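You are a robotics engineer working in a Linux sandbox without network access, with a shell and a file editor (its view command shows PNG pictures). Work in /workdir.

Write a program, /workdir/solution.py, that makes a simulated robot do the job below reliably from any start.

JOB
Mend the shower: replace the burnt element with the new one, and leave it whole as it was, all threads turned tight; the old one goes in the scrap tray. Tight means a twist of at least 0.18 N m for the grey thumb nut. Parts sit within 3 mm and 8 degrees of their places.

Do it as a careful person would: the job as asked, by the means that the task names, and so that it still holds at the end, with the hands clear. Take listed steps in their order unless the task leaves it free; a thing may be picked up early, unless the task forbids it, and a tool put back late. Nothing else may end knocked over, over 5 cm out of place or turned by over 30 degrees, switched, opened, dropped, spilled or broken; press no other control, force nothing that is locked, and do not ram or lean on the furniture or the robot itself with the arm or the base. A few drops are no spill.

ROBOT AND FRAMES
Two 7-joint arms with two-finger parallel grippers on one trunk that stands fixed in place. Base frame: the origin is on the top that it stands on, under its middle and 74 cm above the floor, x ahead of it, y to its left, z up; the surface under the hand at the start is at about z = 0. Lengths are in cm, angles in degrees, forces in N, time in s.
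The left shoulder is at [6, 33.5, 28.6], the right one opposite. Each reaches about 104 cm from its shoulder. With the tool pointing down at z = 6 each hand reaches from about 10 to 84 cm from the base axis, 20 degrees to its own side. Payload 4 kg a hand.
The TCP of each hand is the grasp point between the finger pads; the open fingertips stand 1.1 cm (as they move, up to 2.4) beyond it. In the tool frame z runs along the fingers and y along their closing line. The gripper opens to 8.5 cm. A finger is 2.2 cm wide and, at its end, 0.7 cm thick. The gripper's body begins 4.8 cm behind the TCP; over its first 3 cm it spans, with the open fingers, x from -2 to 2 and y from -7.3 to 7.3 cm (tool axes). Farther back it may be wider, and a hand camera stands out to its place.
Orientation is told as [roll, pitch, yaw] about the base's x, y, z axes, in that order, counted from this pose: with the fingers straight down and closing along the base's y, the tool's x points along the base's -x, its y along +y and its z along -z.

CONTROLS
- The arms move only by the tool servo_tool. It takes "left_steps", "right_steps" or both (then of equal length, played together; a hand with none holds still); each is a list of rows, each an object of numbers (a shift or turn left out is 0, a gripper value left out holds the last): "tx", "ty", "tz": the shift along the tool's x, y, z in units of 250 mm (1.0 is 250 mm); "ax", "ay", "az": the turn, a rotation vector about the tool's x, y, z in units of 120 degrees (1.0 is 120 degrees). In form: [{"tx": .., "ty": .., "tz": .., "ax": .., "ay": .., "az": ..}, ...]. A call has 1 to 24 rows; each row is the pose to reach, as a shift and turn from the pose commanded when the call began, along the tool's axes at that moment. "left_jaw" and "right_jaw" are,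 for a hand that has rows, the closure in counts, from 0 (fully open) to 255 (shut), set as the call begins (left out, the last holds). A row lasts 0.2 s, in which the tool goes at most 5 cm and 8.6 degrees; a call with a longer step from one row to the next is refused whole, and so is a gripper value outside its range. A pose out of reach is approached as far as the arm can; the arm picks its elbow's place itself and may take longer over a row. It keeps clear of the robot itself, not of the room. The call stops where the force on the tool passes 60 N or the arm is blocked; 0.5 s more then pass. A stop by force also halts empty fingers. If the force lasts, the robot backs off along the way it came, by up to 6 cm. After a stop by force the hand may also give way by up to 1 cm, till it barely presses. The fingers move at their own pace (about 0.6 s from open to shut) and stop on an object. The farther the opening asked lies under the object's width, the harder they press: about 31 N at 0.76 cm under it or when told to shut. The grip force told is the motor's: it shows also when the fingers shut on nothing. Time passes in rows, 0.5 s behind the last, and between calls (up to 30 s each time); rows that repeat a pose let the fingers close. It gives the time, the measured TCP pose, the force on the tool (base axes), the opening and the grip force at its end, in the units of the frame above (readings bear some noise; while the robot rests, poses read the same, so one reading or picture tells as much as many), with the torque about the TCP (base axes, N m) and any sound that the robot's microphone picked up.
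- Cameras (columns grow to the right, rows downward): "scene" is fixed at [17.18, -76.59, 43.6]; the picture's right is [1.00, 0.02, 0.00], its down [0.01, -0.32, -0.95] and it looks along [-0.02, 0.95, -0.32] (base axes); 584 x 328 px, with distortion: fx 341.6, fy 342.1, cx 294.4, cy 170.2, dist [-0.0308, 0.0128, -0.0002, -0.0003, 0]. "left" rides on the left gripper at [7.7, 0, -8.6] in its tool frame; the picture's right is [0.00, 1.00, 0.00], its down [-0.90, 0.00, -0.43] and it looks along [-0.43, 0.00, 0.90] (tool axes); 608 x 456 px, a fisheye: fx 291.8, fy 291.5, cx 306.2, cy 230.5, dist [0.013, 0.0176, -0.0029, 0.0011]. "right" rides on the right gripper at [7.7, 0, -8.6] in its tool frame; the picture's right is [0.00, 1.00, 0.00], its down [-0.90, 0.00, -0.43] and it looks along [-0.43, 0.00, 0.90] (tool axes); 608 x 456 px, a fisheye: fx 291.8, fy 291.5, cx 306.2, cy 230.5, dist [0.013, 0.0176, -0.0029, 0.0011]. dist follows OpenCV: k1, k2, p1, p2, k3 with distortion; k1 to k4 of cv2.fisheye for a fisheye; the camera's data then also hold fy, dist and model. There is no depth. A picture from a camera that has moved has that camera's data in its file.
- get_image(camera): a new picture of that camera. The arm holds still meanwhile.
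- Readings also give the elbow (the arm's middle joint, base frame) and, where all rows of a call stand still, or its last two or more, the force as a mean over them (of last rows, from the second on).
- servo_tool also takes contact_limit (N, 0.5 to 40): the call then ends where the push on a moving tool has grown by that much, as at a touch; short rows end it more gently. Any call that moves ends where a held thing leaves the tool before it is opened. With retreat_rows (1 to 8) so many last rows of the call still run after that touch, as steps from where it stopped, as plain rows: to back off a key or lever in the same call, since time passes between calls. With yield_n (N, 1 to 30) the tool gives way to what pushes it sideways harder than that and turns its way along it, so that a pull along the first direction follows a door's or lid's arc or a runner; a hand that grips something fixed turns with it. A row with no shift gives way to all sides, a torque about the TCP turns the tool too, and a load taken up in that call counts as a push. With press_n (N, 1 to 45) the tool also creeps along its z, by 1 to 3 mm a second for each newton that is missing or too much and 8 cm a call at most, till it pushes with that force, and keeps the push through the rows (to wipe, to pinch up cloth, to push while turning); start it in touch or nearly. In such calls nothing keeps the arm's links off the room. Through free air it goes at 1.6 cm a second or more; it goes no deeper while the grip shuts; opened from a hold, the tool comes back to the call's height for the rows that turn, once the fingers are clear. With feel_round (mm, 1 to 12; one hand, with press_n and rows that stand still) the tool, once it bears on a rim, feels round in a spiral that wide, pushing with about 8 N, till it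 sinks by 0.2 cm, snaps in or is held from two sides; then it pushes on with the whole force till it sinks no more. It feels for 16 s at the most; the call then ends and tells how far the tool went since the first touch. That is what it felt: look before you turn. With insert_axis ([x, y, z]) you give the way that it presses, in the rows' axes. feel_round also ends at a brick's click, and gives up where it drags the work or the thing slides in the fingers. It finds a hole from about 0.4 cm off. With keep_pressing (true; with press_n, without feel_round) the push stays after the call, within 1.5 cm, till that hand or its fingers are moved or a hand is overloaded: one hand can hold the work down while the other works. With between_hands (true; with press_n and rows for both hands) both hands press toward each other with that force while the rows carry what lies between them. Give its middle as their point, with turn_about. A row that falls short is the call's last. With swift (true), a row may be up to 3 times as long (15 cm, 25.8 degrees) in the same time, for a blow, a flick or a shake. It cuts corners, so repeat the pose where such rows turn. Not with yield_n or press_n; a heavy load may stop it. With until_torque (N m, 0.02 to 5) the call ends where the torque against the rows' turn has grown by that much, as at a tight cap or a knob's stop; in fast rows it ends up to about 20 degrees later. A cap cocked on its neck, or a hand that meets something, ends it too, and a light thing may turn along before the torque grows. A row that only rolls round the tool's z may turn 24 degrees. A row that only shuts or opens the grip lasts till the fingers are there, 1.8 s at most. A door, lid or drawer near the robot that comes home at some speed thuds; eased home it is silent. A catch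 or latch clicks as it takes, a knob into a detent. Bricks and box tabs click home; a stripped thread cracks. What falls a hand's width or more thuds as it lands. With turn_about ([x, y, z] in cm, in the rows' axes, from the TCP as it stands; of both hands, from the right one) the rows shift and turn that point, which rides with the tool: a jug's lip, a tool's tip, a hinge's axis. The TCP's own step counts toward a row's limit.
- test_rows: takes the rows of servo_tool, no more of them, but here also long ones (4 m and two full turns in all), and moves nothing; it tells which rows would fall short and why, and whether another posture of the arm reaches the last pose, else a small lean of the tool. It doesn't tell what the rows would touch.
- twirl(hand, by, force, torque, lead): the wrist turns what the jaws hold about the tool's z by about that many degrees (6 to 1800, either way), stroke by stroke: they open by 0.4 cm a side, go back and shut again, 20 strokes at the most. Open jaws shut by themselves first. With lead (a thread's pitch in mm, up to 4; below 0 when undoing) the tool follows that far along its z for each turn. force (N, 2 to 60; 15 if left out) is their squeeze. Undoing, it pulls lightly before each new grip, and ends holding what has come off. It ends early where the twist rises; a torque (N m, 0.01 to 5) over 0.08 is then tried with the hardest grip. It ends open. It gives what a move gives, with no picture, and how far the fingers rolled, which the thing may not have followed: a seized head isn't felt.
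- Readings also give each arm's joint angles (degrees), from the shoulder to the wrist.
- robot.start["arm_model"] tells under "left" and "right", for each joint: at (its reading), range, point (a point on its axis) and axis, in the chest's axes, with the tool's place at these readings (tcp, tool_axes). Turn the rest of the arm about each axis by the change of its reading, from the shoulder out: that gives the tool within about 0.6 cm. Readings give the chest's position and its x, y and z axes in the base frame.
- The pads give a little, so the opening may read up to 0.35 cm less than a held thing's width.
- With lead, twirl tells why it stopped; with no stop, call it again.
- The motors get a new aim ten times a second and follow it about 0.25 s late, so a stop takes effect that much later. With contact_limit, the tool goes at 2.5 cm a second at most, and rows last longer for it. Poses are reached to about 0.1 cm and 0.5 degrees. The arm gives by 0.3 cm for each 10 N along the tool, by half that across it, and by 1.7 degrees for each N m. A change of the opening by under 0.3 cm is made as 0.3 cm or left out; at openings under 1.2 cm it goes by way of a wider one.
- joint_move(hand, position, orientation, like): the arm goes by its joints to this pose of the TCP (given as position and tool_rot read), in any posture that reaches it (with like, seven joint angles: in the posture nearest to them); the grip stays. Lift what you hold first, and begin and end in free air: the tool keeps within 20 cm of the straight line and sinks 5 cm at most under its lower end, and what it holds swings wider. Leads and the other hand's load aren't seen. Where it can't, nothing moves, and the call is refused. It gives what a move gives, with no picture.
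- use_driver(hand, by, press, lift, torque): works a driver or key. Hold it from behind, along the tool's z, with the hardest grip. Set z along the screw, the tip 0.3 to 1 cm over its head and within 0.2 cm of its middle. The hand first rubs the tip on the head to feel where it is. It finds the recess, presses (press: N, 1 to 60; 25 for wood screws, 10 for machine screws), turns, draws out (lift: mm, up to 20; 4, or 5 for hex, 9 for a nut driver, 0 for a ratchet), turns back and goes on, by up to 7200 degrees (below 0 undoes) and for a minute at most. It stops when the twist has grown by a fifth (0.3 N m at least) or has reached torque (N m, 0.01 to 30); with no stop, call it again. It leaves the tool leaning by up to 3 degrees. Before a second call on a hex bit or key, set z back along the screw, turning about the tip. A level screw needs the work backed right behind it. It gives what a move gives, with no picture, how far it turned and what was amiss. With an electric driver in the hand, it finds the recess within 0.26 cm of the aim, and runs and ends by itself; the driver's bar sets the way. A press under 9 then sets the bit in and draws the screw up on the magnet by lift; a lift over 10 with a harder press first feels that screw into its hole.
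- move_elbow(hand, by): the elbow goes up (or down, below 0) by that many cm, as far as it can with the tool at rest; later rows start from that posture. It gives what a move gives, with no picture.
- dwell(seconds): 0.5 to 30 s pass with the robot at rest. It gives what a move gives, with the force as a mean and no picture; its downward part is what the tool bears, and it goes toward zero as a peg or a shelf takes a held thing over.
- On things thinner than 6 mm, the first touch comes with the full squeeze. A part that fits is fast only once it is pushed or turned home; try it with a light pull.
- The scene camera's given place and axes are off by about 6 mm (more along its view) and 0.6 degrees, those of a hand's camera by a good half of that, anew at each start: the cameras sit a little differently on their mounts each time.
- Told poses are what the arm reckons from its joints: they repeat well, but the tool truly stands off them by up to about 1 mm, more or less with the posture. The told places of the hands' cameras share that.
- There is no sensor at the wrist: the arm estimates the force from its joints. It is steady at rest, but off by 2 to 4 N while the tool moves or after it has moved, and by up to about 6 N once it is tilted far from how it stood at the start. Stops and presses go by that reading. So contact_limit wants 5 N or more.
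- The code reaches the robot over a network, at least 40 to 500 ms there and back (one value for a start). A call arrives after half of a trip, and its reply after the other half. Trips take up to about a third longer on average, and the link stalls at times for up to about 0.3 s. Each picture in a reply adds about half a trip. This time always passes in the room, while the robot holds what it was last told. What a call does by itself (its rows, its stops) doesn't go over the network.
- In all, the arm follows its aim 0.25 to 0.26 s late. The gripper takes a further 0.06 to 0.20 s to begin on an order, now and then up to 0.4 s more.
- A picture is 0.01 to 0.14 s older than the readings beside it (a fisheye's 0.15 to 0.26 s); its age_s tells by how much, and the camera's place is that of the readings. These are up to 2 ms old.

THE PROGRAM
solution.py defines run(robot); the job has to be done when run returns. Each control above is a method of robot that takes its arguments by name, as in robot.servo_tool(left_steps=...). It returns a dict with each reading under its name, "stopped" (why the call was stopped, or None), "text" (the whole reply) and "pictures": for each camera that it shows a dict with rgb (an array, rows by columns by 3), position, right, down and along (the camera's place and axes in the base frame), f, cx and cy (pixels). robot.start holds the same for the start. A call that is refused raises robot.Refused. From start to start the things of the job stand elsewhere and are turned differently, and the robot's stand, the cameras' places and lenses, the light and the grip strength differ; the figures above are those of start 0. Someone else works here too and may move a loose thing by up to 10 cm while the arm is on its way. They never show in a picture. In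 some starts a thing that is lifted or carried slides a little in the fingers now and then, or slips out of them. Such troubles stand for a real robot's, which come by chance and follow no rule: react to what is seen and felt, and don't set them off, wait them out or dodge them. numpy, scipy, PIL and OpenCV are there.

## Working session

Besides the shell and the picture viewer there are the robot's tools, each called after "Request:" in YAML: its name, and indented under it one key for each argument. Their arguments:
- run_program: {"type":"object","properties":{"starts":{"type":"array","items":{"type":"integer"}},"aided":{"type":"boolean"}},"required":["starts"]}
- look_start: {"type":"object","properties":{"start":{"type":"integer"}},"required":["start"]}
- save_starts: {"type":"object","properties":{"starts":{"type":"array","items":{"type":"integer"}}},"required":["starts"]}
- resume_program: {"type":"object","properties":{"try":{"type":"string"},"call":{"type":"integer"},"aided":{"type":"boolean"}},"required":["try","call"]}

Start 0 reads:
clock: 0.0
left_position: [41.12, 42.05, 43.3]
left_tool_rot: [0.0, -0.1, 0.1]
left_ft_force: [0.0, 0.0, 0.0]
left_wrist_torque: [0.0, 0.0, 0.0]
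left_finger_gap: 8.52
left_finger_force: 0.0
left_joint angles: [-1.8, 6.6, 15.3, 76.5, -1.8, 97.0, -163.3]
left_elbow: [11.0, 33.7, 70.4]
right_position: [45.94, -2.05, 36.08]
right_tool_rot: [0.0, 0.0, 0.0]
right_ft_force: [0.0, 0.0, 0.0]
right_wrist_torque: [0.0, 0.0, 0.0]
right_finger_gap: 8.52
right_finger_force: 0.0
right_joint angles: [35.7, 27.1, -3.5, 61.1, 1.6, 91.8, 141.2]
right_elbow: [21.89, -22.31, 66.0]
chest position: [0.01, 0.01, 28.59]
chest axes: [[1.0, -0.0002, 0.0], [0.0002, 1.0, 0.0], [0.0, 0.0, 1.0]]
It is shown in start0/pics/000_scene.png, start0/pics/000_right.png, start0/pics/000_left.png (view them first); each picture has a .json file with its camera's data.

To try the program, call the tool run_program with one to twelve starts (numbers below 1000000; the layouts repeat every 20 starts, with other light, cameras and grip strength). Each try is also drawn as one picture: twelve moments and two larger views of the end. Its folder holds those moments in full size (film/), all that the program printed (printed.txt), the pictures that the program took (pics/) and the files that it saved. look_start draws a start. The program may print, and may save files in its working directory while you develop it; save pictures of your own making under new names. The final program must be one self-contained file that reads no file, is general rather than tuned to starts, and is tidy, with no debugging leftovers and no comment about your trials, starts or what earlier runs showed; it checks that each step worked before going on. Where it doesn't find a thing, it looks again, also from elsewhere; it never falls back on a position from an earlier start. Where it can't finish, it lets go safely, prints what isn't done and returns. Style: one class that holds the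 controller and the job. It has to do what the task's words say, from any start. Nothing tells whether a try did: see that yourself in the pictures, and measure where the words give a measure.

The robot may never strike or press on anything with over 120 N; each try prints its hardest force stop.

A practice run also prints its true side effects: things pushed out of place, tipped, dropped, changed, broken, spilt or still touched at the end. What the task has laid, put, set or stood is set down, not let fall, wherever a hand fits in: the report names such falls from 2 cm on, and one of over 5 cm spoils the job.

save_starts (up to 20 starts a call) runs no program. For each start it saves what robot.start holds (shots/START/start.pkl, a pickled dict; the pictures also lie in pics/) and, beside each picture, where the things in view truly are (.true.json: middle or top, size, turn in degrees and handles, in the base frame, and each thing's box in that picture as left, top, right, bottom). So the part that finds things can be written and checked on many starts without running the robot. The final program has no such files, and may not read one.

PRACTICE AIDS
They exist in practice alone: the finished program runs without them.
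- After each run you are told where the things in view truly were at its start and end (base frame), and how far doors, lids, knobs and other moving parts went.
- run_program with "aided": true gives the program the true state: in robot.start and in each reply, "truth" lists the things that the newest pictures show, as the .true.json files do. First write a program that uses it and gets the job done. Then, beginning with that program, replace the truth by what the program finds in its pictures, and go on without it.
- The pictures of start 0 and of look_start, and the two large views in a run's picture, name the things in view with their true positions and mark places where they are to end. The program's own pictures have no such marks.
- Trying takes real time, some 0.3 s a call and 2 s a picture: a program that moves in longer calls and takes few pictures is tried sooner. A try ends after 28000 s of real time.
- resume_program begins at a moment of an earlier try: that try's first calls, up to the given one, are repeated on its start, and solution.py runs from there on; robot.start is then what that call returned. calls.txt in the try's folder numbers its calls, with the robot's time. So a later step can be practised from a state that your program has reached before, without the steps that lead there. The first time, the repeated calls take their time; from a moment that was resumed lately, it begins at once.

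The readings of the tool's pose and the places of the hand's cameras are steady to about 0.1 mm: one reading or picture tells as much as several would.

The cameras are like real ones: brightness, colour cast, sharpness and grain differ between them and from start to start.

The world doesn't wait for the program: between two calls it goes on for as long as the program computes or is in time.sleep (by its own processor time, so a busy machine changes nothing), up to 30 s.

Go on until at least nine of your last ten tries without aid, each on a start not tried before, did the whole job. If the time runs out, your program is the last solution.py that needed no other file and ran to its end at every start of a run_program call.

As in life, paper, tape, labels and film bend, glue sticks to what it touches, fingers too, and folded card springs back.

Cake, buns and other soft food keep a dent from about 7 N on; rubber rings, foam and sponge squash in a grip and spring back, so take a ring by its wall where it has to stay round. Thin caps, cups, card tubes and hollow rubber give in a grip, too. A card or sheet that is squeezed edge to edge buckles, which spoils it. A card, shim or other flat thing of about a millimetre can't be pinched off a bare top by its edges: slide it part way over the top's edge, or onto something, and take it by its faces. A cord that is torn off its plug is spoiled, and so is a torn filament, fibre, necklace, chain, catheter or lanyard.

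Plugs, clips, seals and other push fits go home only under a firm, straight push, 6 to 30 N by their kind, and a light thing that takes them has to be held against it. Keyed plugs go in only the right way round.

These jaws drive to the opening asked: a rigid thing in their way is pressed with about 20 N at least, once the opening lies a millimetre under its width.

```bash
cd /workdir; ls -laR . | head -50; cat start0/pics/*.json | head -150
```

```text
.:
total 16
drwxr-xr-x  4 agent agent 4096 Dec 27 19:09 .
drwxr-xr-x 22 root  root  4096 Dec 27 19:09 ..
drwxr-xr-x  2 agent agent 4096 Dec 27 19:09 pics
drwxr-xr-x  3 agent agent 4096 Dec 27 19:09 start0

./pics:
total 8
drwxr-xr-x 2 agent agent 4096 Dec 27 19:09 .
drwxr-xr-x 4 agent agent 4096 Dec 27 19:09 ..

./start0:
total 12
drwxr-xr-x 3 agent agent 4096 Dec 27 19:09 .
drwxr-xr-x 4 agent agent 4096 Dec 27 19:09 ..
drwxr-xr-x 2 agent agent 4096 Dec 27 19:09 pics

./start0/pics:
total 1012
drwxr-xr-x 2 agent agent   4096 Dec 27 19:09 .
drwxr-xr-x 3 agent agent   4096 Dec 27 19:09 ..
-rw-r--r-- 1 agent agent    267 Jan  1  1970 000_left.json
-rw-r--r-- 1 agent agent 346332 Jan  1  1970 000_left.png
-rw-r--r-- 1 agent agent    266 Jan  1  1970 000_right.json
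-rw-r--r-- 1 agent agent 362600 Jan  1  1970 000_right.png
-rw-r--r-- 1 agent agent    274 Jan  1  1970 000_scene.json
-rw-r--r-- 1 agent agent 302116 Jan  1  1970 000_scene.png
{"position": [33.53, 42.06, 51.95], "right": [0.0006, 1.0, 0.0015], "down": [0.9021, -0.0011, 0.4314], "along": [0.4314, 0.0011, -0.9021], "f": 291.8, "cx": 306.2, "cy": 230.5, "fy": 291.5, "dist": [0.013, 0.0176, -0.0029, 0.0011], "model": "fisheye", "age_s": 0.187}{"position": [38.3, -2.13, 44.64], "right": [0.0018, 1.0, 0.0011], "down": [0.9031, -0.0021, 0.4293], "along": [0.4293, 0.0002, -0.9031], "f": 291.8, "cx": 306.2, "cy": 230.5, "fy": 291.5, "dist": [0.013, 0.0176, -0.0029, 0.0011], "model": "fisheye", "age_s": 0.154}{"position": [17.18, -76.59, 43.6], "right": [0.9998, 0.0188, 0.0], "down": [0.0059, -0.3154, -0.9489], "along": [-0.0178, 0.9488, -0.3155], "f": 341.6, "cx": 294.4, "cy": 170.2, "fy": 342.1, "dist": [-0.0308, 0.0128, -0.0002, -0.0003, 0], "model": "radial", "age_s": 0.045}
```

View /workdir/start0/pics/000_scene.png

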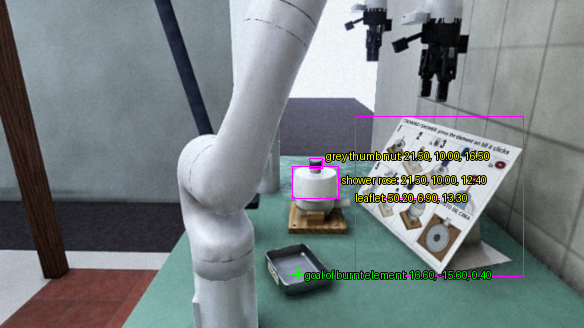

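View /workdir/start0/pics/000_right.png

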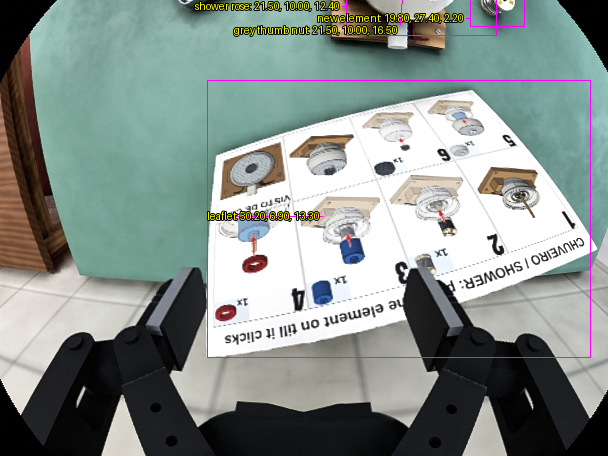

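View /workdir/start0/pics/000_left.png

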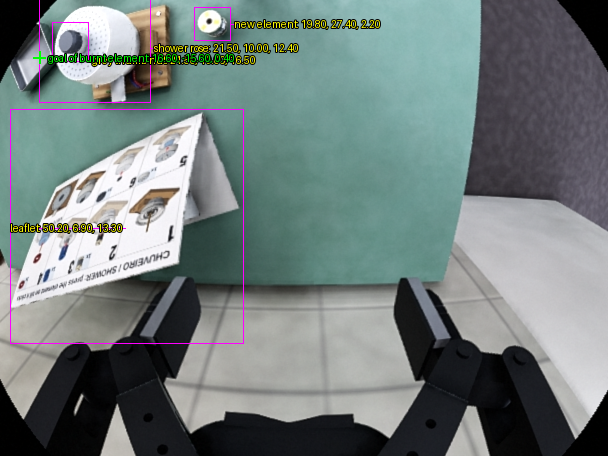

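Request:
save_starts:
  starts: [0,1,2,3,4,5,6,7,8,9,10,11,12,13,14,15,16,17,18,19]

```text
shots/0: start.pkl, pics/000_scene.true.json, pics/000_right.true.json, pics/000_left.true.json
shots/1: start.pkl, pics/000_scene.true.json, pics/000_right.true.json, pics/000_left.true.json
shots/2: start.pkl, pics/000_scene.true.json, pics/000_right.true.json, pics/000_left.true.json
shots/3: start.pkl, pics/000_scene.true.json, pics/000_right.true.json, pics/000_left.true.json
shots/4: start.pkl, pics/000_scene.true.json, pics/000_right.true.json, pics/000_left.true.json
shots/5: start.pkl, pics/000_scene.true.json, pics/000_right.true.json, pics/000_left.true.json
shots/6: start.pkl, pics/000_scene.true.json, pics/000_right.true.json, pics/000_left.true.json
shots/7: start.pkl, pics/000_scene.true.json, pics/000_right.true.json, pics/000_left.true.json
shots/8: start.pkl, pics/000_scene.true.json, pics/000_right.true.json, pics/000_left.true.json
shots/9: start.pkl, pics/000_scene.true.json, pics/000_right.true.json, pics/000_left.true.json
shots/10: start.pkl, pics/000_scene.true.json, pics/000_right.true.json, pics/000_left.true.json
shots/11: start.pkl, pics/000_scene.true.json, pics/000_right.true.json, pics/000_left.true.json
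shots/12: start.pkl, pics/000_scene.true.json, pics/000_right.true.json, pics/000_left.true.json
shots/13: start.pkl, pics/000_scene.true.json, pics/000_right.true.json, pics/000_left.true.json
shots/14: start.pkl, pics/000_scene.true.json, pics/000_right.true.json, pics/000_left.true.json
shots/15: start.pkl, pics/000_scene.true.json, pics/000_right.true.json, pics/000_left.true.json
shots/16: start.pkl, pics/000_scene.true.json, pics/000_right.true.json, pics/000_left.true.json
shots/17: start.pkl, pics/000_scene.true.json, pics/000_right.true.json, pics/000_left.true.json
shots/18: start.pkl, pics/000_scene.true.json, pics/000_right.true.json, pics/000_left.true.json
shots/19: start.pkl, pics/000_scene.true.json, pics/000_right.true.json, pics/000_left.true.json
```

```bash
cd /workdir; ls -R shots | head -40; for f in shots/0/pics/*.true.json; do echo $f; cat $f; echo; done; nproc; free -g; python3 -c "import cv2, scipy, numpy; print(cv2.__version__, scipy.__version__, numpy.__version__)"; pip list 2>/dev/null
```

```text
shots:
0
1
10
11
12
13
14
15
16
17
18
19
2
3
4
5
6
7
8
9

shots/0:
pics
start.pkl

shots/0/pics:
000_left.json
000_left.png
000_left.true.json
000_right.json
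000_right.png
000_right.true.json
000_scene.json
000_scene.png
000_scene.true.json

shots/1:
pics
start.pkl
shots/0/pics/000_left.true.json
{"time_s": 0.0, "things": [{"name": "shower rose", "centre": [21.5, 10.0, 12.4], "size": [12.6, 12.6, 6.3], "yaw": -90.0, "tilt": 0, "foot_top_z": [9.3, 15.6], "box": [39, -14, 150, 102]}, {"name": "new element", "centre": [19.8, 27.4, 2.2], "size": [3.8, 3.8, 4.4], "yaw": 166.0, "tilt": 0, "foot_top_z": [0.0, 4.4], "box": [194, 7, 230, 40]}, {"name": "grey thumb nut", "centre": [21.5, 10.0, 16.5], "size": [3.4, 3.4, 1.9], "yaw": -90.0, "tilt": 0, "foot_top_z": [15.6, 17.5], "box": [52, 22, 88, 61]}, {"name": "scrap", "top": [16.6, -15.6, 0.4], "size": [12.4, 9.4], "yaw": -66.0}, {"name": "leaflet", "centre": [50.2, 6.9, 13.3], "size": [42.0, 19.3, 26.5], "yaw": -74.0, "tilt": 0, "foot_top_z": [0.0, 26.5], "box": [10, 109, 243, 343]}]}
shots/0/pics/000_right.true.json
{"time_s": 0.0, "things": [{"name": "shower rose", "centre": [21.5, 10.0, 12.4], "size": [12.6, 12.6, 6.3], "yaw": -90.0, "tilt": 0, "foot_top_z": [9.3, 15.6], "box": [346, -98, 496, 35]}, {"name": "new element", "centre": [19.8, 27.4, 2.2], "size": [3.8, 3.8, 4.4], "yaw": 166.0, "tilt": 0, "foot_top_z": [0.0, 4.4], "box": [470, -23, 524, 26]}, {"name": "grey thumb nut", "centre": [21.5, 10.0, 16.5], "size": [3.4, 3.4, 1.9], "yaw": -90.0, "tilt": 0, "foot_top_z": [15.6, 17.5], "box": [404, -78, 459, -32]}, {"name": "scrap", "top": [16.6, -15.6, 0.4], "size": [12.4, 9.4], "yaw": -66.0}, {"name": "leaflet", "centre": [50.2, 6.9, 13.3], "size": [42.0, 19.3, 26.5], "yaw": -74.0, "tilt": 0, "foot_top_z": [0.0, 26.5], "box": [207, 80, 590, 357]}]}
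shots/0/pics/000_scene.true.json
{"time_s": 0.0, "things": [{"name": "shower rose", "centre": [21.5, 10.0, 12.4], "size": [12.6, 12.6, 6.3], "yaw": -90.0, "tilt": 0, "foot_top_z": [9.3, 15.6], "box": [292, 166, 338, 198]}, {"name": "new element", "centre": [19.8, 27.4, 2.2], "size": [3.8, 3.8, 4.4], "yaw": 166.0, "tilt": 0, "foot_top_z": [0.0, 4.4]}, {"name": "grey thumb nut", "centre": [21.5, 10.0, 16.5], "size": [3.4, 3.4, 1.9], "yaw": -90.0, "tilt": 0, "foot_top_z": [15.6, 17.5], "box": [309, 158, 322, 168]}, {"name": "scrap", "top": [16.6, -15.6, 0.4], "size": [12.4, 9.4], "yaw": -66.0}, {"name": "leaflet", "centre": [50.2, 6.9, 13.3], "size": [42.0, 19.3, 26.5], "yaw": -74.0, "tilt": 0, "foot_top_z": [0.0, 26.5], "box": [355, 116, 523, 276]}]}
2
               total        used        free      shared  buff/cache   available
Mem:               3           0           3           0           0           3
Swap:              0           0           0
4.12.0 1.16.1 2.3.5
```

```bash
cd /workdir; cat > /tmp/a.py <<'E'
import pickle, json, glob
import numpy as np
np.set_printoptions(precision=2, suppress=True, linewidth=200)
for s in range(20):
    st=pickle.load(open(f'shots/{s}/start.pkl','rb'))
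    if s==0:
        for k,v in st.items():
            if k!='pictures': print(k, v)
        print({k:{a:(b if a!='rgb' else b.shape) for a,b in v.items()} for k,v in st['pictures'].items()})
    th={}
    for f in glob.glob(f'shots/{s}/pics/*.true.json'):
        for t in json.load(open(f))['things']: th[t['name']]=t
    print('---',s, st['left_position'], st['left_tool_rot'], st['right_position'], st['right_tool_rot'], st['pictures']['scene']['position'], st['chest position'])
    for n,t in sorted(th.items()):
        print('   ',n, t.get('centre',t.get('top')), t['size'], t['yaw'], t.get('foot_top_z'))
E
python3 /tmp/a.py
```

```text
stopped None
text clock: 0.0
left_position: [41.12, 42.05, 43.3]
left_tool_rot: [0.0, -0.1, 0.1]
left_ft_force: [0.0, 0.0, 0.0]
left_wrist_torque: [0.0, 0.0, 0.0]
left_finger_gap: 8.52
left_finger_force: 0.0
left_joint angles: [-1.8, 6.6, 15.3, 76.5, -1.8, 97.0, -163.3]
left_elbow: [11.0, 33.7, 70.4]
right_position: [45.94, -2.05, 36.08]
right_tool_rot: [0.0, 0.0, 0.0]
right_ft_force: [0.0, 0.0, 0.0]
right_wrist_torque: [0.0, 0.0, 0.0]
right_finger_gap: 8.52
right_finger_force: 0.0
right_joint angles: [35.7, 27.1, -3.5, 61.1, 1.6, 91.8, 141.2]
right_elbow: [21.89, -22.31, 66.0]
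chest position: [0.01, 0.01, 28.59]
chest axes: [[1.0, -0.0002, 0.0], [0.0002, 1.0, 0.0], [0.0, 0.0, 1.0]]
clock 0.0
left_position [41.12, 42.05, 43.3]
left_tool_rot [0.0, -0.1, 0.1]
left_ft_force [0.0, 0.0, 0.0]
left_wrist_torque [0.0, 0.0, 0.0]
left_finger_gap 8.52
left_finger_force 0.0
left_joint angles [-1.8, 6.6, 15.3, 76.5, -1.8, 97.0, -163.3]
left_elbow [11.0, 33.7, 70.4]
right_position [45.94, -2.05, 36.08]
right_tool_rot [0.0, 0.0, 0.0]
right_ft_force [0.0, 0.0, 0.0]
right_wrist_torque [0.0, 0.0, 0.0]
right_finger_gap 8.52
right_finger_force 0.0
right_joint angles [35.7, 27.1, -3.5, 61.1, 1.6, 91.8, 141.2]
right_elbow [21.89, -22.31, 66.0]
chest position [0.01, 0.01, 28.59]
chest axes [[1.0, -0.0002, 0.0], [0.0002, 1.0, 0.0], [0.0, 0.0, 1.0]]
arm_model {'left': {'at': [-1.76, 6.6, 15.34, 76.46, -1.78, 97.04, -163.31], 'range': [[-175.0, 175.0], [-126.0, 126.0], [-175.0, 175.0], [2.0, 145.0], [-175.0, 175.0], [-117.0, 117.0], [-175.0, 175.0]], 'point': [[6.0, 33.0, -12.83], [5.98, 33.54, 0.0], [8.38, 34.25, 20.9], [10.99, 33.71, 41.78], [30.97, 39.07, 44.36], [41.04, 42.09, 45.68], [41.08, 42.08, 28.94]], 'axis': [[0.0, 0.0, -1.0], [-0.0306, 0.9995, 0.0], [0.115, 0.0035, 0.9934], [-0.2921, 0.9559, 0.0304], [0.95, 0.2864, 0.1248], [-0.2886, 0.9575, -0.0005], [0.0022, 0.0002, -1.0]], 'slides': [False, False, False, False, False, False, False], 'tcp': [41.12, 42.08, 14.74], 'tool_axes': [[-1.0, -0.0014, -0.0022], [-0.0014, 1.0, 0.0002], [0.0022, 0.0002, -1.0]]}, 'right': {'at': [35.7, 27.15, -3.54, 61.13, 1.62, 91.76, 141.19], 'range': [[-175.0, 175.0], [-126.0, 126.0], [-175.0, 175.0], [2.0, 145.0], [-175.0, 175.0], [-117.0, 117.0], [-175.0, 175.0]], 'point': [[6.0, -33.0, -12.83], [6.31, -33.44, 0.0], [14.48, -28.35, 18.72], [21.88, -22.25, 37.46], [37.71, -8.7, 38.12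], [45.95, -2.06, 38.45], [45.95, -2.04, 21.7]], 'axis': [[0.0, 0.0, 1.0], [-0.5835, 0.8121, 0.0], [-0.3706, -0.2663, -0.8898], [-0.627, 0.7785, 0.0282], [-0.779, -0.6263, -0.0309], [-0.6266, 0.7793, -0.0001], [-0.0002, 0.0001, 1.0]], 'slides': [False, False, False, False, False, False, False], 'tcp': [45.95, -2.04, 7.5], 'tool_axes': [[-1.0, 0.0001, -0.0002], [0.0001, 1.0, -0.0001], [0.0002, -0.0001, -1.0]]}}
{'scene': {'position': array([ 17.18, -76.59,  43.6 ]), 'right': array([1.  , 0.02, 0.  ]), 'down': array([ 0.01, -0.32, -0.95]), 'along': array([-0.02,  0.95, -0.32]), 'f': 341.6, 'cx': 294.4, 'cy': 170.2, 'fy': 342.1, 'dist': array([-0.03,  0.01, -0.  , -0.  ,  0.  ]), 'model': 'radial', 'age_s': 0.045, 'rgb': (328, 584, 3)}, 'right': {'position': array([38.3 , -2.13, 44.64]), 'right': array([0., 1., 0.]), 'down': array([ 0.9 , -0.  ,  0.43]), 'along': array([ 0.43,  0.  , -0.9 ]), 'f': 291.8, 'cx': 306.2, 'cy': 230.5, 'fy': 291.5, 'dist': array([ 0.01,  0.02, -0.  ,  0.  ]), 'model': 'fisheye', 'age_s': 0.154, 'rgb': (456, 608, 3)}, 'left': {'position': array([33.53, 42.06, 51.95]), 'right': array([0., 1., 0.]), 'down': array([ 0.9 , -0.  ,  0.43]), 'along': array([ 0.43,  0.  , -0.9 ]), 'f': 291.8, 'cx': 306.2, 'cy': 230.5, 'fy': 291.5, 'dist': array([ 0.01,  0.02, -0.  ,  0.  ]), 'model': 'fisheye', 'age_s': 0.187, 'rgb': (456, 608, 3)}}
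--- 0 [41.12, 42.05, 43.3] [0.0, -0.1, 0.1] [45.94, -2.05, 36.08] [0.0, 0.0, 0.0] [ 17.18 -76.59  43.6 ] [0.01, 0.01, 28.59]
    grey thumb nut [21.5, 10.0, 16.5] [3.4, 3.4, 1.9] -90.0 [15.6, 17.5]
    leaflet [50.2, 6.9, 13.3] [42.0, 19.3, 26.5] -74.0 [0.0, 26.5]
    new element [19.8, 27.4, 2.2] [3.8, 3.8, 4.4] 166.0 [0.0, 4.4]
    scrap [16.6, -15.6, 0.4] [12.4, 9.4] -66.0 None
    shower rose [21.5, 10.0, 12.4] [12.6, 12.6, 6.3] -90.0 [9.3, 15.6]
--- 1 [35.87, 28.8, 37.12] [0.0, 0.0, 0.0] [37.02, -6.73, 44.39] [0.0, 0.0, -0.1] [  28.14 -111.22   53.14] [-0.01, -0.01, 28.59]
    grey thumb nut [21.5, 5.0, 16.5] [3.4, 3.4, 1.9] -90.0 [15.6, 17.5]
    leaflet [53.2, 16.6, 13.3] [42.0, 19.3, 26.5] -72.0 [0.0, 26.5]
    new element [25.1, 20.2, 2.2] [3.8, 3.8, 4.4] -37.0 [0.0, 4.4]
    scrap [10.9, -13.5, 0.4] [12.4, 9.4] -81.0 None
    shower rose [21.5, 5.0, 12.4] [12.6, 12.6, 6.3] -90.0 [9.3, 15.6]
--- 2 [32.18, 19.44, 41.0] [0.0, 0.0, 0.0] [45.31, -7.79, 32.98] [0.0, 0.0, 0.0] [-3.62  3.89 98.9 ] [-0.01, -0.0, 28.6]
    grey thumb nut [21.5, 5.0, 16.5] [3.4, 3.4, 1.9] -90.0 [15.6, 17.5]
    leaflet [44.4, 10.7, 13.3] [42.0, 19.3, 26.5] -90.0 [0.0, 26.5]
    new element [23.4, 24.6, 2.2] [3.8, 3.8, 4.4] 102.0 [0.0, 4.4]
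    scrap [25.2, -13.7, 0.4] [12.4, 9.4] -99.0 None
    scrap tray [25.2, -13.7, 1.5] [13.0, 10.0, 3.0] -99.0 [0.0, 3.0]
    shower rose [21.5, 5.0, 12.4] [12.6, 12.6, 6.3] -90.0 [9.3, 15.6]
--- 3 [35.93, 11.24, 41.1] [0.0, -0.1, 0.0] [32.55, -18.98, 42.09] [-0.1, 0.1, -0.1] [ 10.74 -82.55  40.68] [-0.01, -0.0, 28.58]
    grey thumb nut [21.5, 0.0, 16.5] [3.4, 3.4, 1.9] -90.0 [15.6, 17.5]
    leaflet [46.8, -0.9, 13.3] [42.0, 19.3, 26.5] -81.0 [0.0, 26.5]
    new element [25.8, 15.0, 2.2] [3.8, 3.8, 4.4] -30.0 [0.0, 4.4]
    scrap [19.1, -22.3, 0.4] [12.4, 9.4] -73.0 None
    scrap tray [19.1, -22.3, 1.5] [13.0, 10.0, 3.0] -73.0 [0.0, 3.0]
    shower rose [21.5, 0.0, 12.4] [12.6, 12.6, 6.3] -90.0 [9.3, 15.6]
--- 4 [34.06, 16.0, 41.7] [0.0, 0.0, 0.0] [42.11, -18.48, 36.66] [0.0, 0.0, 0.0] [ 21.75 -81.54  50.33] [0.0, -0.01, 28.56]
    grey thumb nut [21.5, 0.0, 16.5] [3.4, 3.4, 1.9] -90.0 [15.6, 17.5]
    leaflet [50.1, -6.2, 13.3] [42.0, 19.3, 26.5] -72.0 [0.0, 26.5]
    new element [15.5, 24.9, 2.2] [3.8, 3.8, 4.4] -33.0 [0.0, 4.4]
    scrap [10.5, -16.7, 0.4] [12.4, 9.4] -119.0 None
    shower rose [21.5, 0.0, 12.4] [12.6, 12.6, 6.3] -90.0 [9.3, 15.6]
--- 5 [34.3, 15.26, 42.75] [0.0, 0.1, -0.2] [33.2, -17.81, 45.39] [0.1, 0.0, -0.1] [  0.73 -78.78  38.43] [0.0, 0.02, 28.56]
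    grey thumb nut [26.5, 0.0, 16.5] [3.4, 3.4, 1.9] -90.0 [15.6, 17.5]
    new element [25.9, 17.7, 2.2] [3.8, 3.8, 4.4] -24.0 [0.0, 4.4]
    scrap [30.1, -22.6, 0.4] [12.4, 9.4] -95.0 None
    scrap tray [30.1, -22.6, 1.5] [13.0, 10.0, 3.0] -95.0 [0.0, 3.0]
    shower rose [26.5, 0.0, 12.4] [12.6, 12.6, 6.3] -90.0 [9.3, 15.6]
--- 6 [45.46, 7.1, 37.14] [0.0, -0.1, 0.0] [37.46, -26.66, 37.82] [0.0, 0.0, -0.1] [ 11.95 110.37  57.89] [0.02, -0.01, 28.58]
    grey thumb nut [26.5, -5.0, 16.5] [3.4, 3.4, 1.9] -90.0 [15.6, 17.5]
    leaflet [54.2, 4.1, 13.3] [42.0, 19.3, 26.5] -111.0 [0.0, 26.5]
    new element [31.1, 9.9, 2.2] [3.8, 3.8, 4.4] -66.0 [0.0, 4.4]
    scrap [21.7, -26.8, 0.4] [12.4, 9.4] -103.0 None
    scrap tray [21.7, -26.8, 1.5] [13.0, 10.0, 3.0] -103.0 [0.0, 3.0]
    shower rose [26.5, -5.0, 12.4] [12.6, 12.6, 6.3] -90.0 [9.3, 15.6]
--- 7 [36.54, 8.77, 41.14] [0.1, 0.1, -0.1] [40.29, -22.17, 37.39] [0.0, -0.2, 0.0] [-57.63 -45.07  36.74] [-0.01, 0.0, 28.57]
    grey thumb nut [21.5, 0.0, 16.5] [3.4, 3.4, 1.9] -90.0 [15.6, 17.5]
    leaflet [56.0, 2.5, 13.3] [42.0, 19.3, 26.5] -103.0 [0.0, 26.5]
    new element [9.2, -1.5, 2.2] [3.8, 3.8, 4.4] -154.0 [0.0, 4.4]
    scrap [9.7, -13.7, 0.4] [12.4, 9.4] -76.0 None
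    shower rose [21.5, 0.0, 12.4] [12.6, 12.6, 6.3] -90.0 [9.3, 15.6]
--- 8 [42.88, 33.43, 40.65] [0.0, 0.0, 0.0] [36.45, -9.19, 36.84] [0.0, 0.0, 0.0] [-58.68 -33.89  51.42] [0.01, -0.01, 28.58]
    grey thumb nut [21.5, 5.0, 16.5] [3.4, 3.4, 1.9] -90.0 [15.6, 17.5]
    leaflet [50.6, 1.5, 13.3] [42.0, 19.3, 26.5] -110.0 [0.0, 26.5]
    new element [6.1, 15.3, 2.2] [3.8, 3.8, 4.4] 99.0 [0.0, 4.4]
    scrap [11.0, -14.1, 0.4] [12.4, 9.4] -60.0 None
    scrap tray [11.0, -14.1, 1.5] [13.0, 10.0, 3.0] -60.0 [0.0, 3.0]
    shower rose [21.5, 5.0, 12.4] [12.6, 12.6, 6.3] -90.0 [9.3, 15.6]
--- 9 [32.68, 18.66, 39.55] [0.0, 0.0, 0.0] [36.33, -9.73, 36.08] [0.0, 0.0, 0.0] [ -6.83 -19.   101.65] [-0.01, -0.0, 28.58]
    grey thumb nut [21.5, 5.0, 16.5] [3.4, 3.4, 1.9] -90.0 [15.6, 17.5]
    leaflet [48.2, -5.7, 13.3] [42.0, 19.3, 26.5] -98.0 [0.0, 26.5]
    new element [10.5, 17.6, 2.2] [3.8, 3.8, 4.4] 43.0 [0.0, 4.4]
    scrap [26.8, -15.6, 0.4] [12.4, 9.4] -69.0 None
    scrap tray [26.8, -15.6, 1.5] [13.0, 10.0, 3.0] -69.0 [0.0, 3.0]
    shower rose [21.5, 5.0, 12.4] [12.6, 12.6, 6.3] -90.0 [9.3, 15.6]
--- 10 [35.24, 13.22, 41.31] [0.1, 0.1, 0.1] [33.25, -17.52, 45.18] [0.1, 0.0, 0.0] [-17.99 -21.77 128.17] [0.01, 0.0, 28.61]
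    grey thumb nut [21.5, 0.0, 16.5] [3.4, 3.4, 1.9] -90.0 [15.6, 17.5]
    leaflet [55.8, -9.1, 13.3] [42.0, 19.3, 26.5] -100.0 [0.0, 26.5]
    new element [23.5, 16.3, 2.2] [3.8, 3.8, 4.4] 127.0 [0.0, 4.4]
    scrap [23.6, -19.9, 0.4] [12.4, 9.4] -93.0 None
    shower rose [21.5, 0.0, 12.4] [12.6, 12.6, 6.3] -90.0 [9.3, 15.6]
--- 11 [37.51, -2.4, 46.0] [0.0, 0.0, -0.1] [38.29, -49.62, 37.47] [0.0, 0.0, 0.0] [-58.31  66.19  55.84] [0.01, -0.01, 28.6]
    grey thumb nut [16.5, -10.0, 16.5] [3.4, 3.4, 1.9] -90.0 [15.6, 17.5]
    leaflet [50.7, -14.2, 13.3] [42.0, 19.3, 26.5] -85.0 [0.0, 26.5]
    new element [22.8, 7.2, 2.2] [3.8, 3.8, 4.4] -132.0 [0.0, 4.4]
    scrap [20.0, -32.1, 0.4] [12.4, 9.4] -100.0 None
    scrap tray [20.0, -32.1, 1.5] [13.0, 10.0, 3.0] -100.0 [0.0, 3.0]
    shower rose [16.5, -10.0, 12.4] [12.6, 12.6, 6.3] -90.0 [9.3, 15.6]
--- 12 [37.1, 27.18, 35.93] [0.0, 0.0, 0.0] [36.01, -11.0, 37.21] [0.0, 0.0, -0.1] [-50.4  -48.16  53.93] [-0.03, 0.02, 28.57]
    grey thumb nut [21.5, 5.0, 16.5] [3.4, 3.4, 1.9] -90.0 [15.6, 17.5]
    leaflet [49.7, 2.6, 13.3] [42.0, 19.3, 26.5] -107.0 [0.0, 26.5]
    new element [6.4, 18.8, 2.2] [3.8, 3.8, 4.4] 118.0 [0.0, 4.4]
    scrap [16.2, -19.1, 0.4] [12.4, 9.4] -103.0 None
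    scrap tray [16.2, -19.1, 1.5] [13.0, 10.0, 3.0] -103.0 [0.0, 3.0]
    shower rose [21.5, 5.0, 12.4] [12.6, 12.6, 6.3] -90.0 [9.3, 15.6]
--- 13 [30.29, 22.26, 42.23] [0.0, 0.0, -0.1] [37.63, -0.73, 32.97] [0.0, 0.0, 0.0] [10.75 83.65 45.88] [-0.0, -0.01, 28.57]
    grey thumb nut [26.5, 10.0, 16.5] [3.4, 3.4, 1.9] -90.0 [15.6, 17.5]
    leaflet [56.1, 6.6, 13.3] [42.0, 19.3, 26.5] -97.0 [0.0, 26.5]
    new element [14.0, 22.2, 2.2] [3.8, 3.8, 4.4] 154.0 [0.0, 4.4]
    scrap [28.2, -14.7, 0.4] [12.4, 9.4] -113.0 None
    scrap tray [28.2, -14.7, 1.5] [13.0, 10.0, 3.0] -113.0 [0.0, 3.0]
    shower rose [26.5, 10.0, 12.4] [12.6, 12.6, 6.3] -90.0 [9.3, 15.6]
--- 14 [37.46, 4.33, 45.64] [0.1, -0.1, 0.1] [39.19, -24.07, 37.1] [0.0, 0.0, 0.0] [ 9.88 62.8  56.44] [0.01, -0.02, 28.56]
    grey thumb nut [26.5, -5.0, 16.5] [3.4, 3.4, 1.9] -90.0 [15.6, 17.5]
    leaflet [59.2, -4.8, 13.3] [42.0, 19.3, 26.5] -93.0 [0.0, 26.5]
    new element [30.7, 10.9, 2.2] [3.8, 3.8, 4.4] -15.0 [0.0, 4.4]
    scrap [25.1, -31.3, 0.4] [12.4, 9.4] -126.0 None
    scrap tray [25.1, -31.3, 1.5] [13.0, 10.0, 3.0] -126.0 [0.0, 3.0]
    shower rose [26.5, -5.0, 12.4] [12.6, 12.6, 6.3] -90.0 [9.3, 15.6]
--- 15 [35.31, 12.98, 45.45] [0.0, 0.0, 0.0] [35.43, -12.63, 42.57] [-0.1, 0.1, -0.1] [ 20.6  -81.27  35.05] [0.01, 0.01, 28.58]
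    grey thumb nut [21.5, 0.0, 16.5] [3.4, 3.4, 1.9] -90.0 [15.6, 17.5]
    leaflet [48.6, -1.1, 13.3] [42.0, 19.3, 26.5] -75.0 [0.0, 26.5]
    new element [24.1, 17.2, 2.2] [3.8, 3.8, 4.4] -165.0 [0.0, 4.4]
    scrap [19.7, -19.7, 0.4] [12.4, 9.4] -66.0 None
    shower rose [21.5, 0.0, 12.4] [12.6, 12.6, 6.3] -90.0 [9.3, 15.6]
--- 16 [32.7, 18.61, 40.73] [0.0, 0.0, 0.0] [36.97, -6.78, 39.17] [0.0, 0.0, 0.0] [ 6.67 80.77 39.54] [0.01, -0.0, 28.59]
    grey thumb nut [21.5, 5.0, 16.5] [3.4, 3.4, 1.9] -90.0 [15.6, 17.5]
    leaflet [59.4, 3.7, 13.3] [42.0, 19.3, 26.5] -87.0 [0.0, 26.5]
    new element [31.9, 15.9, 2.2] [3.8, 3.8, 4.4] 131.0 [0.0, 4.4]
    scrap [11.4, -17.8, 0.4] [12.4, 9.4] -98.0 None
    shower rose [21.5, 5.0, 12.4] [12.6, 12.6, 6.3] -90.0 [9.3, 15.6]
--- 17 [34.87, 30.0, 42.06] [0.0, -0.1, 0.0] [37.29, -4.85, 40.88] [0.0, 0.0, 0.0] [-11.83  82.32  35.89] [-0.01, 0.01, 28.58]
    grey thumb nut [26.5, 10.0, 16.5] [3.4, 3.4, 1.9] -90.0 [15.6, 17.5]
    leaflet [47.3, 6.7, 13.3] [42.0, 19.3, 26.5] -86.0 [0.0, 26.5]
    new element [30.9, 31.9, 2.2] [3.8, 3.8, 4.4] 90.0 [0.0, 4.4]
    scrap [24.6, -10.7, 0.4] [12.4, 9.4] -62.0 None
    scrap tray [24.6, -10.7, 1.5] [13.0, 10.0, 3.0] -62.0 [0.0, 3.0]
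    shower rose [26.5, 10.0, 12.4] [12.6, 12.6, 6.3] -90.0 [9.3, 15.6]
--- 18 [38.93, 37.94, 40.56] [0.1, 0.0, 0.0] [45.99, 1.7, 35.98] [0.0, -0.1, -0.1] [ -5.86 116.76  71.33] [0.01, -0.0, 28.61]
    grey thumb nut [21.5, 10.0, 16.5] [3.4, 3.4, 1.9] -90.0 [15.6, 17.5]
    leaflet [49.5, 0.4, 13.3] [42.0, 19.3, 26.5] -98.0 [0.0, 26.5]
    new element [12.2, 24.1, 2.2] [3.8, 3.8, 4.4] 127.0 [0.0, 4.4]
    scrap [28.4, -14.7, 0.4] [12.4, 9.4] -91.0 None
    scrap tray [28.4, -14.7, 1.5] [13.0, 10.0, 3.0] -91.0 [0.0, 3.0]
    shower rose [21.5, 10.0, 12.4] [12.6, 12.6, 6.3] -90.0 [9.3, 15.6]
--- 19 [35.9, 11.42, 39.98] [0.0, -0.2, 0.0] [35.64, -12.1, 36.91] [0.0, 0.0, 0.0] [14.15 79.36 46.05] [0.0, 0.0, 28.58]
    grey thumb nut [26.5, 0.0, 16.5] [3.4, 3.4, 1.9] -90.0 [15.6, 17.5]
    leaflet [57.9, 9.3, 13.3] [42.0, 19.3, 26.5] -90.0 [0.0, 26.5]
    new element [22.9, 21.9, 2.2] [3.8, 3.8, 4.4] -142.0 [0.0, 4.4]
    scrap [23.2, -25.6, 0.4] [12.4, 9.4] -53.0 None
    scrap tray [23.2, -25.6, 1.5] [13.0, 10.0, 3.0] -53.0 [0.0, 3.0]
    shower rose [26.5, 0.0, 12.4] [12.6, 12.6, 6.3] -90.0 [9.3, 15.6]
```

```bash
cd /workdir; mkdir -p dev; cat > dev/mont.py <<'E'
import sys, cv2, numpy as np
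def mont(files, out, cols=4, scale=1.0, labels=None):
    ims=[cv2.imread(f) if isinstance(f,str) else f for f in files]
    ims=[cv2.resize(i,None,fx=scale,fy=scale,interpolation=cv2.INTER_AREA if scale<1 else cv2.INTER_CUBIC) for i in ims]
    h=max(i.shape[0] for i in ims); w=max(i.shape[1] for i in ims)
    rows=(len(ims)+cols-1)//cols
    M=np.zeros((rows*h,cols*w,3),np.uint8)
    for k,i in enumerate(ims):
        r,c=divmod(k,cols)
        M[r*h:r*h+i.shape[0],c*w:c*w+i.shape[1]]=i
        lab=labels[k] if labels else (files[k].split('/')[-1] if isinstance(files[k],str) else str(k))
        cv2.putText(M,str(lab),(c*w+3,r*h+14),0,0.5,(0,255,255),1,cv2.LINE_AA)
    cv2.imwrite(out,M)
if __name__=='__main__':
    mont(sys.argv[4:],sys.argv[1],int(sys.argv[2]),float(sys.argv[3]))
E
python3 - <<'E'
import sys; sys.path.insert(0,'dev')
from mont import mont
mont([f'shots/{s}/pics/000_scene.png' for s in range(20)],'/tmp/m_scene.png',4,0.85,list(range(20)))
mont([f'shots/{s}/pics/000_right.png' for s in range(20)],'/tmp/m_right.png',5,0.65,list(range(20)))
mont([f'shots/{s}/pics/000_left.png' for s in range(20)],'/tmp/m_left.png',5,0.65,list(range(20)))
E
```

```text
(no output)
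```

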